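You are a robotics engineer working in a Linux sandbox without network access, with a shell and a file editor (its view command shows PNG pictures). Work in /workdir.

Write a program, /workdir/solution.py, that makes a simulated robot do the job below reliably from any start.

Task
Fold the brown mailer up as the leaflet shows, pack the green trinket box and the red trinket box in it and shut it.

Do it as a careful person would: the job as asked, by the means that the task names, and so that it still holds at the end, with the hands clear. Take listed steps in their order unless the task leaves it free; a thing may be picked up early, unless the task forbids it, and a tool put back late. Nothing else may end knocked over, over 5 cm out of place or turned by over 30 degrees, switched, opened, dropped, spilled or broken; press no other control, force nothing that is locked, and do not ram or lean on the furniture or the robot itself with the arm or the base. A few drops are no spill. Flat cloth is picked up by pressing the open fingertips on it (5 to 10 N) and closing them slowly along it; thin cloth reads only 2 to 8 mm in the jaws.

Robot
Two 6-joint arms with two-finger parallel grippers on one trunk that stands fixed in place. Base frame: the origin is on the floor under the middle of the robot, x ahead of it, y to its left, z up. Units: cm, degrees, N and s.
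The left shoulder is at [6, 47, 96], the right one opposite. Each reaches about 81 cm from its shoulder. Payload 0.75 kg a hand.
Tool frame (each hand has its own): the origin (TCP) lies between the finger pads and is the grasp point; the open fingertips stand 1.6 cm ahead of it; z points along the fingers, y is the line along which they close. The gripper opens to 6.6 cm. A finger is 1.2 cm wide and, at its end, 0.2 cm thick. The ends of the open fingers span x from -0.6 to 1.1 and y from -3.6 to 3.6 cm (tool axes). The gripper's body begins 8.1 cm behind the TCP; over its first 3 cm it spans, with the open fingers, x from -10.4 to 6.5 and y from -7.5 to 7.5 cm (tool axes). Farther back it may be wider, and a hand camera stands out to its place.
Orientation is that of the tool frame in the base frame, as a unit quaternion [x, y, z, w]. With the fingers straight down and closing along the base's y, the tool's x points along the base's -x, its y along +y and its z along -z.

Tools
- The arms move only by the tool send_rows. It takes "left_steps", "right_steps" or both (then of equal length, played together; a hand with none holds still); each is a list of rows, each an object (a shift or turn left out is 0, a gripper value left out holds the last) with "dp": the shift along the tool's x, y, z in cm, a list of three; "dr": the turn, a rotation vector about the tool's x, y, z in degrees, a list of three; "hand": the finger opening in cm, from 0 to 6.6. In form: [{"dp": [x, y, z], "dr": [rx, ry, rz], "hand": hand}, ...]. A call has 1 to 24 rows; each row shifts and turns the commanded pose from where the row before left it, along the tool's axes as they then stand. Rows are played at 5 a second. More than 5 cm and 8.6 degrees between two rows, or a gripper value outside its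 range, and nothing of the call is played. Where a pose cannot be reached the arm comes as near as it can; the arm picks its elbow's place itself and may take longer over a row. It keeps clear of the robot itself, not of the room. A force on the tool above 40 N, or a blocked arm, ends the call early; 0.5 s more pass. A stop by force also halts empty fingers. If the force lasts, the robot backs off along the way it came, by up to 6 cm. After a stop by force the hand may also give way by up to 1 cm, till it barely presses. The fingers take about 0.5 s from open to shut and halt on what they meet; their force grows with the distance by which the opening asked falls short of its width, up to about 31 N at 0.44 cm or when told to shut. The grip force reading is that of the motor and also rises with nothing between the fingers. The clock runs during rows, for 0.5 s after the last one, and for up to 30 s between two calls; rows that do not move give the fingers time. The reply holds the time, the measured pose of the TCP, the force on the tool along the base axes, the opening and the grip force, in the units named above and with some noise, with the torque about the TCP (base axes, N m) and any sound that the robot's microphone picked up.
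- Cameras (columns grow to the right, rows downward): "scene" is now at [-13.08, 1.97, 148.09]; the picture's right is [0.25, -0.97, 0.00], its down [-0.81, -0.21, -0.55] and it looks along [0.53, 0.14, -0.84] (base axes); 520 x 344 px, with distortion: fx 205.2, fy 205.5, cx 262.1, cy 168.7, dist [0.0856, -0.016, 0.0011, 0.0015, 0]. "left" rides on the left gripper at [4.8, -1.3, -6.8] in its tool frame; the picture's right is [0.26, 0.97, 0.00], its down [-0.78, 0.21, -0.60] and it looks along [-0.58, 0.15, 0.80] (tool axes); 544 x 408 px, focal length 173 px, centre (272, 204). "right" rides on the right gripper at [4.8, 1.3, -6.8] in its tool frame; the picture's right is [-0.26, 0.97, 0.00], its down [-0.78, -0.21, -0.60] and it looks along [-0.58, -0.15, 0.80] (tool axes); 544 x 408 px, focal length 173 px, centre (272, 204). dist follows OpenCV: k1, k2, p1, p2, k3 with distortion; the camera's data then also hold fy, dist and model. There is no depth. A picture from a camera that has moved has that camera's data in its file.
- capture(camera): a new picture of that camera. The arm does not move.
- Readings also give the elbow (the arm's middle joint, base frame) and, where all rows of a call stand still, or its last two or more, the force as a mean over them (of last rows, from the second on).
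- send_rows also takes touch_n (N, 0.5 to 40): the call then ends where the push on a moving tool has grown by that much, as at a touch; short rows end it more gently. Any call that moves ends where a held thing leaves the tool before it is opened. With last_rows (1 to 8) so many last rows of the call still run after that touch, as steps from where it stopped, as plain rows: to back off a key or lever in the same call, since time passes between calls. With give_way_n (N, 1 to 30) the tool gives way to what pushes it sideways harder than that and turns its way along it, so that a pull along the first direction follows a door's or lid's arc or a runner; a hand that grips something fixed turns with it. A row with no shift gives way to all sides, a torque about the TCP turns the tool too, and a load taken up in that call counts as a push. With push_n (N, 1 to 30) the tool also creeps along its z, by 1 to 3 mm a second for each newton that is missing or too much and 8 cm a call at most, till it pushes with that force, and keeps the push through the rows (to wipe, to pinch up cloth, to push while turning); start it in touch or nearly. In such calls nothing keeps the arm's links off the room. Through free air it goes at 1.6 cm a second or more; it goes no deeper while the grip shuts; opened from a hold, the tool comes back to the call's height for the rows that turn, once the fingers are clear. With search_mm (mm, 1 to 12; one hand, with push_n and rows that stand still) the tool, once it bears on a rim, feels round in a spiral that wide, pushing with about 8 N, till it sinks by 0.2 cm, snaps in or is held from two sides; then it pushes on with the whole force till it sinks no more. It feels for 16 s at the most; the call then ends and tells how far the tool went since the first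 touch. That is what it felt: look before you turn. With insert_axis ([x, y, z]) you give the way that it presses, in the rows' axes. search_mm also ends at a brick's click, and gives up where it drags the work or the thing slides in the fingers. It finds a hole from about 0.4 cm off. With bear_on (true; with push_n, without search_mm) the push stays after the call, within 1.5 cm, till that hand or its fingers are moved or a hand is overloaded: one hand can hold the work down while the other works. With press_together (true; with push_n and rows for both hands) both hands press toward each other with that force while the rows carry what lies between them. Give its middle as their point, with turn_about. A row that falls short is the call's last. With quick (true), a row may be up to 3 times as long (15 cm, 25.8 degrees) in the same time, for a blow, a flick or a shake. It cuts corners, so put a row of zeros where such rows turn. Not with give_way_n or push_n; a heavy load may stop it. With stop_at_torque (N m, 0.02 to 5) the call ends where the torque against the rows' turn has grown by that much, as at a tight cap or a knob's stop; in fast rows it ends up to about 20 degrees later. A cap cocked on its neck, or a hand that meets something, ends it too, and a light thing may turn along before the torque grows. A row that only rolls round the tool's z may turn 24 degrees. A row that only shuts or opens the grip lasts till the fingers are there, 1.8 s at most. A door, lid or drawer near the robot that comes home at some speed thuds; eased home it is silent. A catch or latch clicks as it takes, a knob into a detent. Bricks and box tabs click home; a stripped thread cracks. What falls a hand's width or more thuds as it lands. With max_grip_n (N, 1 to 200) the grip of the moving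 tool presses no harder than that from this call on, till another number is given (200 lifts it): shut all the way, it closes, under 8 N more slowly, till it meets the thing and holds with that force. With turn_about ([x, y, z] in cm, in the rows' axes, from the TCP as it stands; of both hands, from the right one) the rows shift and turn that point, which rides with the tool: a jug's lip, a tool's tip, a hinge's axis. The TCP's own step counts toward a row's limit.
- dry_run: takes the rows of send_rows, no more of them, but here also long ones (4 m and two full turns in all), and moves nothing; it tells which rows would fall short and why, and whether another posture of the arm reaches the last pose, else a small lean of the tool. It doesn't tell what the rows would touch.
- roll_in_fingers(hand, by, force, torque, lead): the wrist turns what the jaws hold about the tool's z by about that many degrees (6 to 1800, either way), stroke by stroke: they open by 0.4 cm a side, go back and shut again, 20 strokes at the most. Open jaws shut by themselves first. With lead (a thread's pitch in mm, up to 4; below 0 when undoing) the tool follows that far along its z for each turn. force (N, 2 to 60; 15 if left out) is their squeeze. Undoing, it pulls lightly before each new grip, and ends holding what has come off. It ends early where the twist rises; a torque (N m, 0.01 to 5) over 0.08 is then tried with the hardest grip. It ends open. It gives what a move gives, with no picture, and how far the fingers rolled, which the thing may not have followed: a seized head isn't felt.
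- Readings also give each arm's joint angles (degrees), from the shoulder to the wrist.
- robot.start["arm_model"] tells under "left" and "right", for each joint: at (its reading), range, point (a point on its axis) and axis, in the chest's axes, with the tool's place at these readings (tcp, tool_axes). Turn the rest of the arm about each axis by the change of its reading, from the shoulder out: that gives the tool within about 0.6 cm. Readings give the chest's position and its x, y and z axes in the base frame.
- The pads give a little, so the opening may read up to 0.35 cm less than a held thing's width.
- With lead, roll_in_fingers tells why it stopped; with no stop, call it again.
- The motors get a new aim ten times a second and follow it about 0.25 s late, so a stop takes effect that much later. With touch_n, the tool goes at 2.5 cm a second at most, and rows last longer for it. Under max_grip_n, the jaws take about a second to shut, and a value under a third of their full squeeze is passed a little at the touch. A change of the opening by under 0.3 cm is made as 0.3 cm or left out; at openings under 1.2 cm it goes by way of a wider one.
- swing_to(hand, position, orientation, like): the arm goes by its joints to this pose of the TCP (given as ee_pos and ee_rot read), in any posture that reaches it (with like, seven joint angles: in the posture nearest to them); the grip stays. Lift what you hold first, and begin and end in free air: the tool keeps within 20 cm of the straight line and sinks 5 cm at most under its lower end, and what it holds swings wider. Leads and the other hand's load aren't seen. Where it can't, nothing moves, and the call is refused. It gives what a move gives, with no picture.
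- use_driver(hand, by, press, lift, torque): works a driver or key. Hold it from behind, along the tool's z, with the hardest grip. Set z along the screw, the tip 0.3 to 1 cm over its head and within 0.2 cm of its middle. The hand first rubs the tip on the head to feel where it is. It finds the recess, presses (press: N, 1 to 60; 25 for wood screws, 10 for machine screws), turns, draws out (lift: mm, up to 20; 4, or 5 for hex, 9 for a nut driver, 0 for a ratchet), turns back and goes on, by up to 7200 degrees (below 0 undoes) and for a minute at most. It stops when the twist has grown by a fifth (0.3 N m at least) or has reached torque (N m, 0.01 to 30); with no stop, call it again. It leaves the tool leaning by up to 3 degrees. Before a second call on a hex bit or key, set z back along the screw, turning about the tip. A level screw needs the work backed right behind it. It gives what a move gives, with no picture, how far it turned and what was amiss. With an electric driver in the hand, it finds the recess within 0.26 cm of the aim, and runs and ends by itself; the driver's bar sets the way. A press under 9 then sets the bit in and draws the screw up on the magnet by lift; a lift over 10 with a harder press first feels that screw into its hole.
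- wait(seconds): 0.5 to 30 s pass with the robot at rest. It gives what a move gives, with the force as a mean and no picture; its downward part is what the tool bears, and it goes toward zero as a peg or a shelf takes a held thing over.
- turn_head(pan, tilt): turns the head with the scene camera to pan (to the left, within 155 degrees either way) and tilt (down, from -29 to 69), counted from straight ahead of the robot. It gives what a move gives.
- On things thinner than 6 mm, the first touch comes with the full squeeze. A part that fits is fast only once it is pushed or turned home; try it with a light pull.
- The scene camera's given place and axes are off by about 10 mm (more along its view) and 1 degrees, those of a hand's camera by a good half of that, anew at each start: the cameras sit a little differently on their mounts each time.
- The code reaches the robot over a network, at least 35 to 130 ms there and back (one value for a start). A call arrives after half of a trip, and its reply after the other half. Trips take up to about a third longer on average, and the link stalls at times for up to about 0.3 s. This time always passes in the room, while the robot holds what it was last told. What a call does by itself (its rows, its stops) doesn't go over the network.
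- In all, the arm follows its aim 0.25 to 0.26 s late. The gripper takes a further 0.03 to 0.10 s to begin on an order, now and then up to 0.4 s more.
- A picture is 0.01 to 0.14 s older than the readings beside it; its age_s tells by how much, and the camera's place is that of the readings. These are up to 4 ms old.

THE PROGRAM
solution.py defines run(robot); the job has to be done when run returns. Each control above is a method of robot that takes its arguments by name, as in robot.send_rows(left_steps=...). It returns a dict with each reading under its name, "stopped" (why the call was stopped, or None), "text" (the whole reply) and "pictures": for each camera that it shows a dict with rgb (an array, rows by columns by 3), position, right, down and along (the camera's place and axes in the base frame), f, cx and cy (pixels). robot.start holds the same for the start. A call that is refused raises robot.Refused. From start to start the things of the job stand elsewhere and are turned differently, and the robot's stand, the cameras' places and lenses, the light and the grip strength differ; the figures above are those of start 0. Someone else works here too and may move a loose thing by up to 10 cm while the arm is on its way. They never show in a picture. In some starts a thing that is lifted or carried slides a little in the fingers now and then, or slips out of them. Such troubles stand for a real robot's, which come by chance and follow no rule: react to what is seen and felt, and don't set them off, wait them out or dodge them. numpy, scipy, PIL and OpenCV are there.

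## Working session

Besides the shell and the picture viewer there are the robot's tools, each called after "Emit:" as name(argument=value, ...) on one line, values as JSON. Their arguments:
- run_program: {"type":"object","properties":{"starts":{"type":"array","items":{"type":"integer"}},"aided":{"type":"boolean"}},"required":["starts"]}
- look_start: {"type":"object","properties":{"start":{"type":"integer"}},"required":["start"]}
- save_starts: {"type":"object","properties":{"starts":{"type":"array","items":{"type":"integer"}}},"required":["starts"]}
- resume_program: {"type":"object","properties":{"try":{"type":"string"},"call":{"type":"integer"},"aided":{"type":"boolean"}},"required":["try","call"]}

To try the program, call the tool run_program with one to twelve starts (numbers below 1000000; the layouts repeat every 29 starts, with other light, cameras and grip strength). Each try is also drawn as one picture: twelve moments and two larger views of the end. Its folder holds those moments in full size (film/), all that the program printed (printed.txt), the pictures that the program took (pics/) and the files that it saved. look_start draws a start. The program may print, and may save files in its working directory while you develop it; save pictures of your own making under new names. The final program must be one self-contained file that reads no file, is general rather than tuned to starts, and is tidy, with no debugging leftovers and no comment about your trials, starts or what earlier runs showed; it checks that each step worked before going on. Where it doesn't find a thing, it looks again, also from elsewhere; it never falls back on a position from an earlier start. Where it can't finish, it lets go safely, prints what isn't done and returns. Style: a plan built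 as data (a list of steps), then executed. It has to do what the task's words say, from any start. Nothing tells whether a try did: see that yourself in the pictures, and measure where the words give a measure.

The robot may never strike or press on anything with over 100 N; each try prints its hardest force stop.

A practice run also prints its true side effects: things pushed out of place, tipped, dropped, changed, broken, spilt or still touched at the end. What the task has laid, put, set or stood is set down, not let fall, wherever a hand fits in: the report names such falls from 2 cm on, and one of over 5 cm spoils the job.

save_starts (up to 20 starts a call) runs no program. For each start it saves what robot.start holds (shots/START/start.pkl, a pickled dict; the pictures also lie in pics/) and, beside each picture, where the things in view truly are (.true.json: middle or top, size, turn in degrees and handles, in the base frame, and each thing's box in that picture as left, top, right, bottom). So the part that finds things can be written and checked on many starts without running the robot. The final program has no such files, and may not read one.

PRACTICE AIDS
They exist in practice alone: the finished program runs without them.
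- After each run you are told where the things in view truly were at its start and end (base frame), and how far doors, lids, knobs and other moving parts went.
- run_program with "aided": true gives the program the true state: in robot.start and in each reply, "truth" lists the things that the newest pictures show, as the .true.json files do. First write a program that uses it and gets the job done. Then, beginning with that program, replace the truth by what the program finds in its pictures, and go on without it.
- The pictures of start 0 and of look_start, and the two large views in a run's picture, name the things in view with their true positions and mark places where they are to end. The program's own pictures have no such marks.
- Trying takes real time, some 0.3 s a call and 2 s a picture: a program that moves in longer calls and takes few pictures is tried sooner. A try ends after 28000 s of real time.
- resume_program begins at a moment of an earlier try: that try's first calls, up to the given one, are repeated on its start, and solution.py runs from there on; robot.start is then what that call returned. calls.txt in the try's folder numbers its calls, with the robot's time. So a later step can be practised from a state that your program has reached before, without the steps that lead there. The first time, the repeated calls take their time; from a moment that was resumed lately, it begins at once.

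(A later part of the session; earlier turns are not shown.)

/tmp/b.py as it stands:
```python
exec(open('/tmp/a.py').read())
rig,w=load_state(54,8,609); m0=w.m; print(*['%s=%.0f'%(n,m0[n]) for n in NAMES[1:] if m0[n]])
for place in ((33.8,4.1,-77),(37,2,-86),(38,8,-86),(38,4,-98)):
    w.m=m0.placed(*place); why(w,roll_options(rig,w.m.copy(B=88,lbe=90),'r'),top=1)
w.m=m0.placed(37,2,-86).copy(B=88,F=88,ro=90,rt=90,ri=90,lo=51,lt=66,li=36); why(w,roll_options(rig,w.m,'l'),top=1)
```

```bash
cd /workdir; wc -c v2/*.py; cat v2/board.py
```

```text
  9920 v2/arm.py
  1375 v2/base.py
  5203 v2/board.py
  5375 v2/calib.py
   735 v2/ed.py
 19293 v2/fold.py
  8429 v2/hold.py
  1627 v2/kin.py
   282 v2/lib.py
  8635 v2/lid.py
  2493 v2/main.py
  5198 v2/model.py
  7353 v2/pack.py
 13645 v2/plan.py
 10016 v2/rec.py
  6481 v2/scene.py
  6896 v2/shift.py
  8690 v2/sight.py
  3041 v2/steps.py
   549 v2/t_chain.py
   909 v2/t_track.py
  6508 v2/track.py
  2215 v2/util.py
  8059 v2/vision.py
   368 v2/x_sab.py
   910 v2/x_swing.py
144205 total

PARKING = np.array([51.5, -21.5])
SHIFTS = np.array(list(itertools.product(np.arange(-30, 31.0), np.arange(-36, 25.0), [0])))
def riders(w, name):
    """What goes along when a thing is slid: the board with all that stands on it, or a trinket box alone."""
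    carried = ['board'] + [colour for colour in COLOURS if ground_under(w, w.things[colour][0]) > TABLE_Z + 0.5]
    return carried if name in carried else [name]
def berth(w, names, shift):
    """How far these things keep from the mailer and from the other loose things while they are slid."""
    grid = np.array(list(itertools.product(np.linspace(-1, 1, 5), np.linspace(-1, 1, 5), [-0.8])))
    X = np.vstack([cloud_of(w.m)[0]] + [centre + grid * half @ axes.T for name, (centre, axes, half) in w.things.items() if name in ('board', *COLOURS) and name not in names])
    return min(box_gap((X - centre - t * shift) @ axes * [1, 1, 0.5], half).min() for centre, axes, half in map(w.things.get, names) for t in np.linspace(0, 1, 7))
def way_to_park(w, names):
    """The shift that brings the trinket boxes nearest to where they are easy to grasp, and leaves them well on the table."""
    point, normal = w.edge; least = min(1.0, berth(w, names, np.zeros(3)) - 0.2)
    inside = np.min([(w.things[name][0] + SHIFTS - point) @ normal - (5 if name == 'board' else 3.5) for name in names], 0)
    off = np.max([np.linalg.norm((w.things[name][0] + SHIFTS)[:, :2] - PARKING, axis=1) for name in names[1:] or names], 0)
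    shifts = SHIFTS[np.argsort(off + 0.15 * np.linalg.norm(SHIFTS, axis=1) + 100 * (inside < 0))[:200]]
    return next((shift for shift in shifts if berth(w, names, shift) > least), np.zeros(3))
def slide_options(rig, w, names, shift, turn):
    pivot = w.things[names[0]][0]; steps = np.linspace(0, 1, math.ceil(np.linalg.norm(shift) / 4) + 1)
    def make(spot, R):
        marks = [Mark(pivot + t * shift + Rz(t * turn) @ (spot - pivot) - lowest(R, 0) * UP, Rz(t * turn) @ R, 0, w.m) for t in steps]
        return [Mark(marks[0].p + 3 * UP, R, 0, w.m), *marks]
    for a, (centre, _, half), share, (lean, R) in itertools.product(rig.arms, map(w.things.get, names[1:] or names), (0, 0.6), attitudes((0, 15, 28, 38, 46), 45)):
        spot = centre + half[2] * UP + share * min(half[:2]) * unit((SH[a.h] - centre) * [1, 1, 0])
        effort = max(reach_cost(a, spot, R), reach_cost(a, spot + shift, Rz(turn) @ R))
        if effort < 4: yield option((lean / 35) ** 2 + share + abs(np.cross(spot - pivot, unit(shift))[2]) / 8, a, make, spot, R, counted=effort)
def slide_things(rig, w, names, shift, turn=0.0):
    """The shut fingers press on the top of one of these things and slide them, as far as the hand gets in one go."""
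    bare = w.having(w.m); bare.things = {name: box for name, box in w.things.items() if name not in names}
    for share in (1, 0.7, 0.4):
        for stroke in strokes(bare, slide_options(rig, w, names, share * shift, share * turn)):
            a, (first, *rest) = stroke.arm, stroke.marks[1:]; describe(w, stroke); begin(rig, w, stroke)
            rig.move(a, [(first.p + 0.7 * UP, first.R)], speed=1.0); rig.settle(a); rig.move(a, [(first.p, first.R, None, -5.5 * UP)], speed=0.4); trace(rig, a, 'on', True)
            if abs(a.pose()[0][2] - first.p[2]) > 0.6: raise Moved('the fingers did not land on it')
            rig.move(a, [(k.p, k.R, None, 2.2 * unit(shift) - 5.5 * UP) for k in rest], speed=0.8, turn=3); trace(rig, a, 'drawn', True); withdraw(rig, a, 4 * UP)
            for name in names:
                centre, axes, half = w.things[name]; w.things[name] = centre + share * shift, Rz(share * turn) @ axes, half
            return
    raise NoRoom('the hands cannot slide the ' + names[0])
def park(rig, w, stroke):
    """Slide the board to where it is out of the mailer's way and the trinket boxes are within easy reach."""
    w.board_home = w.board_home or w.things['board']; names = riders(w, 'board'); shift = way_to_park(w, names); log('    park', fmt(shift))
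    try:
        if np.linalg.norm(shift) > 2.5: slide_things(rig, w, names, shift)
    except Moved: recover(rig, w)
    for name in COLOURS: see_trinket(rig, w, name)
    w.parked = np.linalg.norm(way_to_park(w, riders(w, 'board'))) <= 2.5
def board_astray(w):
    """The shift and the turn that would take the board back to where it was."""
    (centre, axes, _), (home, home_axes, _) = w.things['board'], w.board_home
    return (home - centre) * [1, 1, 0], (yaw_of(home_axes @ axes.T) + 45) % 90 - 45
def board_is_back(w):
    shift, turn = board_astray(w); return np.linalg.norm(shift) < 3.2 and abs(turn) < 15
def see_board(rig, w): spot_board(w, look_down_on(rig, w, w.things['board'][0]), w.things['board'][0], 7)
def put_back(rig, w, stroke):
    """Slide the empty board back, keeping it off the mailer."""
    see_board(rig, w); shift, turn = board_astray(w); log('    astray', fmt(shift), turn)
    if board_is_back(w): return
    shift = max(shift + SHIFTS[np.linalg.norm(SHIFTS, axis=1) < 2.3], key=lambda other: min(berth(w, ['board'], other), 1.2) - 0.2 * np.linalg.norm(other - shift))
    slide_things(rig, w, ['board'], shift, turn); see_board(rig, w); log('    astray', *board_astray(w))
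```

```bash
cd /workdir; cat v2/main.py; cat v2/steps.py; cat b.py
```

```text
def recover(rig, w):
    """Stop pushing, let go of the mailer and draw the hands back from it."""
    near = [a for a in rig.arms if np.linalg.norm(cloud_of(w.m)[0] - a.pose()[0], axis=1).min() < 7 or w.room(Posture(a, a.q, a.opening)) < 1.0]
    for a in rig.arms: a.gripping, a.held = False, None
    with contextlib.suppress(Trouble):
        if near: rig.play({a: [(a.q, min(6.6, a.opening + 1.5) if a.opening > 0.1 else None, np.zeros(3))] * 3 for a in near}, max_grip_n=200)
    for a in near:
        with contextlib.suppress(Trouble): withdraw(rig, a, -6 * a.pose()[1][:, 2])
def attempt(rig, w, step, ahead, settled):
    """One go at a step, or at sliding the mailer to where the steps ahead can be done. Returns whether the step itself was tried."""
    if not settled:
        path = better_place(rig, w, ahead)
        if path:
            slide(rig, w, path); return False
    stroke = step.plan(rig, w, *step.subject) if step.plan else None
    if stroke: describe(w, stroke)
    heard = rig.clicks
    try: step.action(rig, w, stroke, *step.subject)
    finally: w.clicks[step.subject[0] if step.subject else None] += rig.clicks - heard
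    w.m = w.m.copy(**step.result)
    return True
def execute(rig, w, plan):
    while True:
        todo = [step for step in plan if not step.done(w)]
        if not todo: return
        step = todo[0]; checkpoint(rig, w); log('##', step.what, BASE[0] + len(LOG) - 1); before = w.m; settled = w.stage == step.stage; w.tries[step.what] += settled or 0.4
        if w.tries[step.what] > 9: raise Trouble('could not ' + step.what)
        try:
            if attempt(rig, w, step, [later for later in todo if later.stage == step.stage], settled): w.stage = step.stage
        except NoRoom as trouble:
            log('  NOROOM', trouble); w.stage = None; recover(rig, w)
        except Trouble as trouble:
            log('  TROUBLE', trouble); recover(rig, w)
        look(rig, w, {name: (before[name], angle) for name, angle in step.result.items()})
        w.failed, w.tried = [] if step.done(w) else w.failed + w.tried, []
        if stop_here(step, w): checkpoint(rig, w); return
def run(robot):
    resumed(robot); rig, w = Rig(robot), World(Mailer([40, 10, TABLE_Z + THICK / 2], np.eye(3)))
    try:
        if not restore(rig, w): survey(rig, w); look(rig, w, {})
        execute(rig, w, PLAN)
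    except (Trouble, Lost) as trouble: log('GIVE UP', trouble)
    except Exception: log(traceback.format_exc())
    finally: save_log()

Step = collections.namedtuple('Step', 'what stage plan action subject result done')
def side_steps(side, word, stage):
    flap = side + 'o', side + 't', side + 'i'; shape = lambda *angles, **more: dict(zip(flap, angles), **more)
    return [Step('lift the %s side flap off the table' % word, stage, plan_lift, lift, (flap[2], 82), shape(5, 20, 4), lambda w: not lying(w.m, flap[2]) or rolled_in(w.m, side)),
            Step('raise the %s outer wall' % word, stage, plan_lift, lift, (flap[2], 82), shape(35, 30, 5), lambda w: w.m[flap[0]] > 27),
            Step('roll the %s inner wall over the ears' % word, stage, plan_roll, roll_side, (side,), shape(90, 90, 90, F=89, B=88), lambda w: rolled_in(w.m, side)),
            Step('press the %s wall home' % word, stage, plan_seat, seat, (side,), shape(90, 90, 90), lambda w: seated(w, side))]
def ear_step(ear, words, **more):
    return Step('fold the %s ear in' % words, 'walls', plan_ear, fold_ear, (ear,), {ear: 90, **more}, lambda w: w.m[ear] > (74 if ear[1] == 'f' else 79) or w.m[ear[0] + 'o'] > 24)
def wing_step(wing, word):
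    return Step('fold the %s lid wing' % word, 'box', plan_wing, fold_wing, (wing,), {wing: 89}, lambda w: w.m[wing] > 80 or w.m['L'] > 68)
PLAN = [Step('draw the board aside', None, None, park, (), {}, lambda w: w.parked or w.tries['draw the board aside'] > 2),
        Step('lift the front wall off the table', 'blank', plan_lift, lift, ('F', 162), dict(F=13), lambda w: not lying(w.m, 'F')),
        Step('raise the front wall', 'blank', plan_lift, lift, ('F', 162), dict(F=85, lfe=-36, rfe=-36), lambda w: w.m['F'] > 62),
        Step('lift a back ear as a handle', 'blank', plan_lift, lift, ('lbe', 172), dict(lbe=13), lambda w: not lying(w.m, 'lbe') or w.m['B'] > 15),
        Step('crease that ear', 'blank', plan_lift, lift, ('lbe', 172), dict(lbe=88), lambda w: w.m['lbe'] > 72 or w.m['B'] > 15),
        Step('raise the back wall', 'blank', plan_back, raise_back, (), dict(B=45), lambda w: w.m['B'] > 36 or w.m['rbe'] > 45),
        ear_step('rbe', 'right back', B=35), ear_step('rfe', 'right front', F=85), ear_step('lfe', 'left front', F=85),
        *side_steps('r', 'right', 'walls'), ear_step('lbe', 'left back'), *side_steps('l', 'left', 'box'),
        *[Step('pack the %s trinket box' % which, 'box', None, pack, (), {}, lambda w, n=n: len(w.packed) >= n) for n, which in ((1, 'first'), (2, 'second'))],
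        wing_step('lw', 'left'), wing_step('rw', 'right'),
        Step('fold the tuck flap', 'box', plan_tuck, fold_tuck, (), dict(T=36), lambda w: w.m['T'] > 22 or w.m['L'] > 68),
        Step('open the lid again', 'box', plan_open, open_lid, (), dict(L=2, T=50), lambda w: not 14 < w.m['L'] <= 68),
        Step('tuck the lid in', 'box', plan_lid, shut_lid, (), dict(L=90, T=89), lambda w: w.m['L'] > 68),
        Step('press the lid shut', 'box', plan_press, press_lid, (), dict(L=91, T=89), lambda w: w.m['L'] > 82),
        Step('put the board back', 'box', None, put_back, (), {}, lambda w: w.board_home and board_is_back(w))]
# usage: b.py [RUN:CALL ...] [stop=text] [extra=file] [detail=0] [steps=n]     RUN like 049_start4 or 49/4
import sys,pickle,base64,glob,py_compile
args=[a for a in sys.argv[1:] if '=' not in a]; kw=dict(a.split('=',1) for a in sys.argv[1:] if '=' in a)
src=''.join(open(f'/workdir/v2/{f}.py').read() for f in open('/workdir/v2/PARTS').read().split())
for a in args:
    run,c=a.split(':'); run='%03d_start%s'%(int(run.split('/')[0]),run.split('/')[1]) if '/' in run else run
    S=pickle.load(open(f'/workdir/runs/{run}/states.pkl','rb')); call=max(k for k in S if k<=int(c)); src+='RESUME.append((%d, %r))\n'%(call,base64.b64encode(S[call])); print('resume',run,'at call',call)
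if 'stop' in kw: src+='STOP = %r\n'%kw['stop']
if 'steps' in kw: src+='STEPS = [%s]\n'%kw['steps']
if 'detail' in kw: src+='DETAIL = %s\n'%kw['detail']
if 'extra' in kw: src+=open('/workdir/v2/'+kw['extra']).read()
open('/workdir/solution.py','w').write(src); py_compile.compile('/workdir/solution.py',doraise=True)
```

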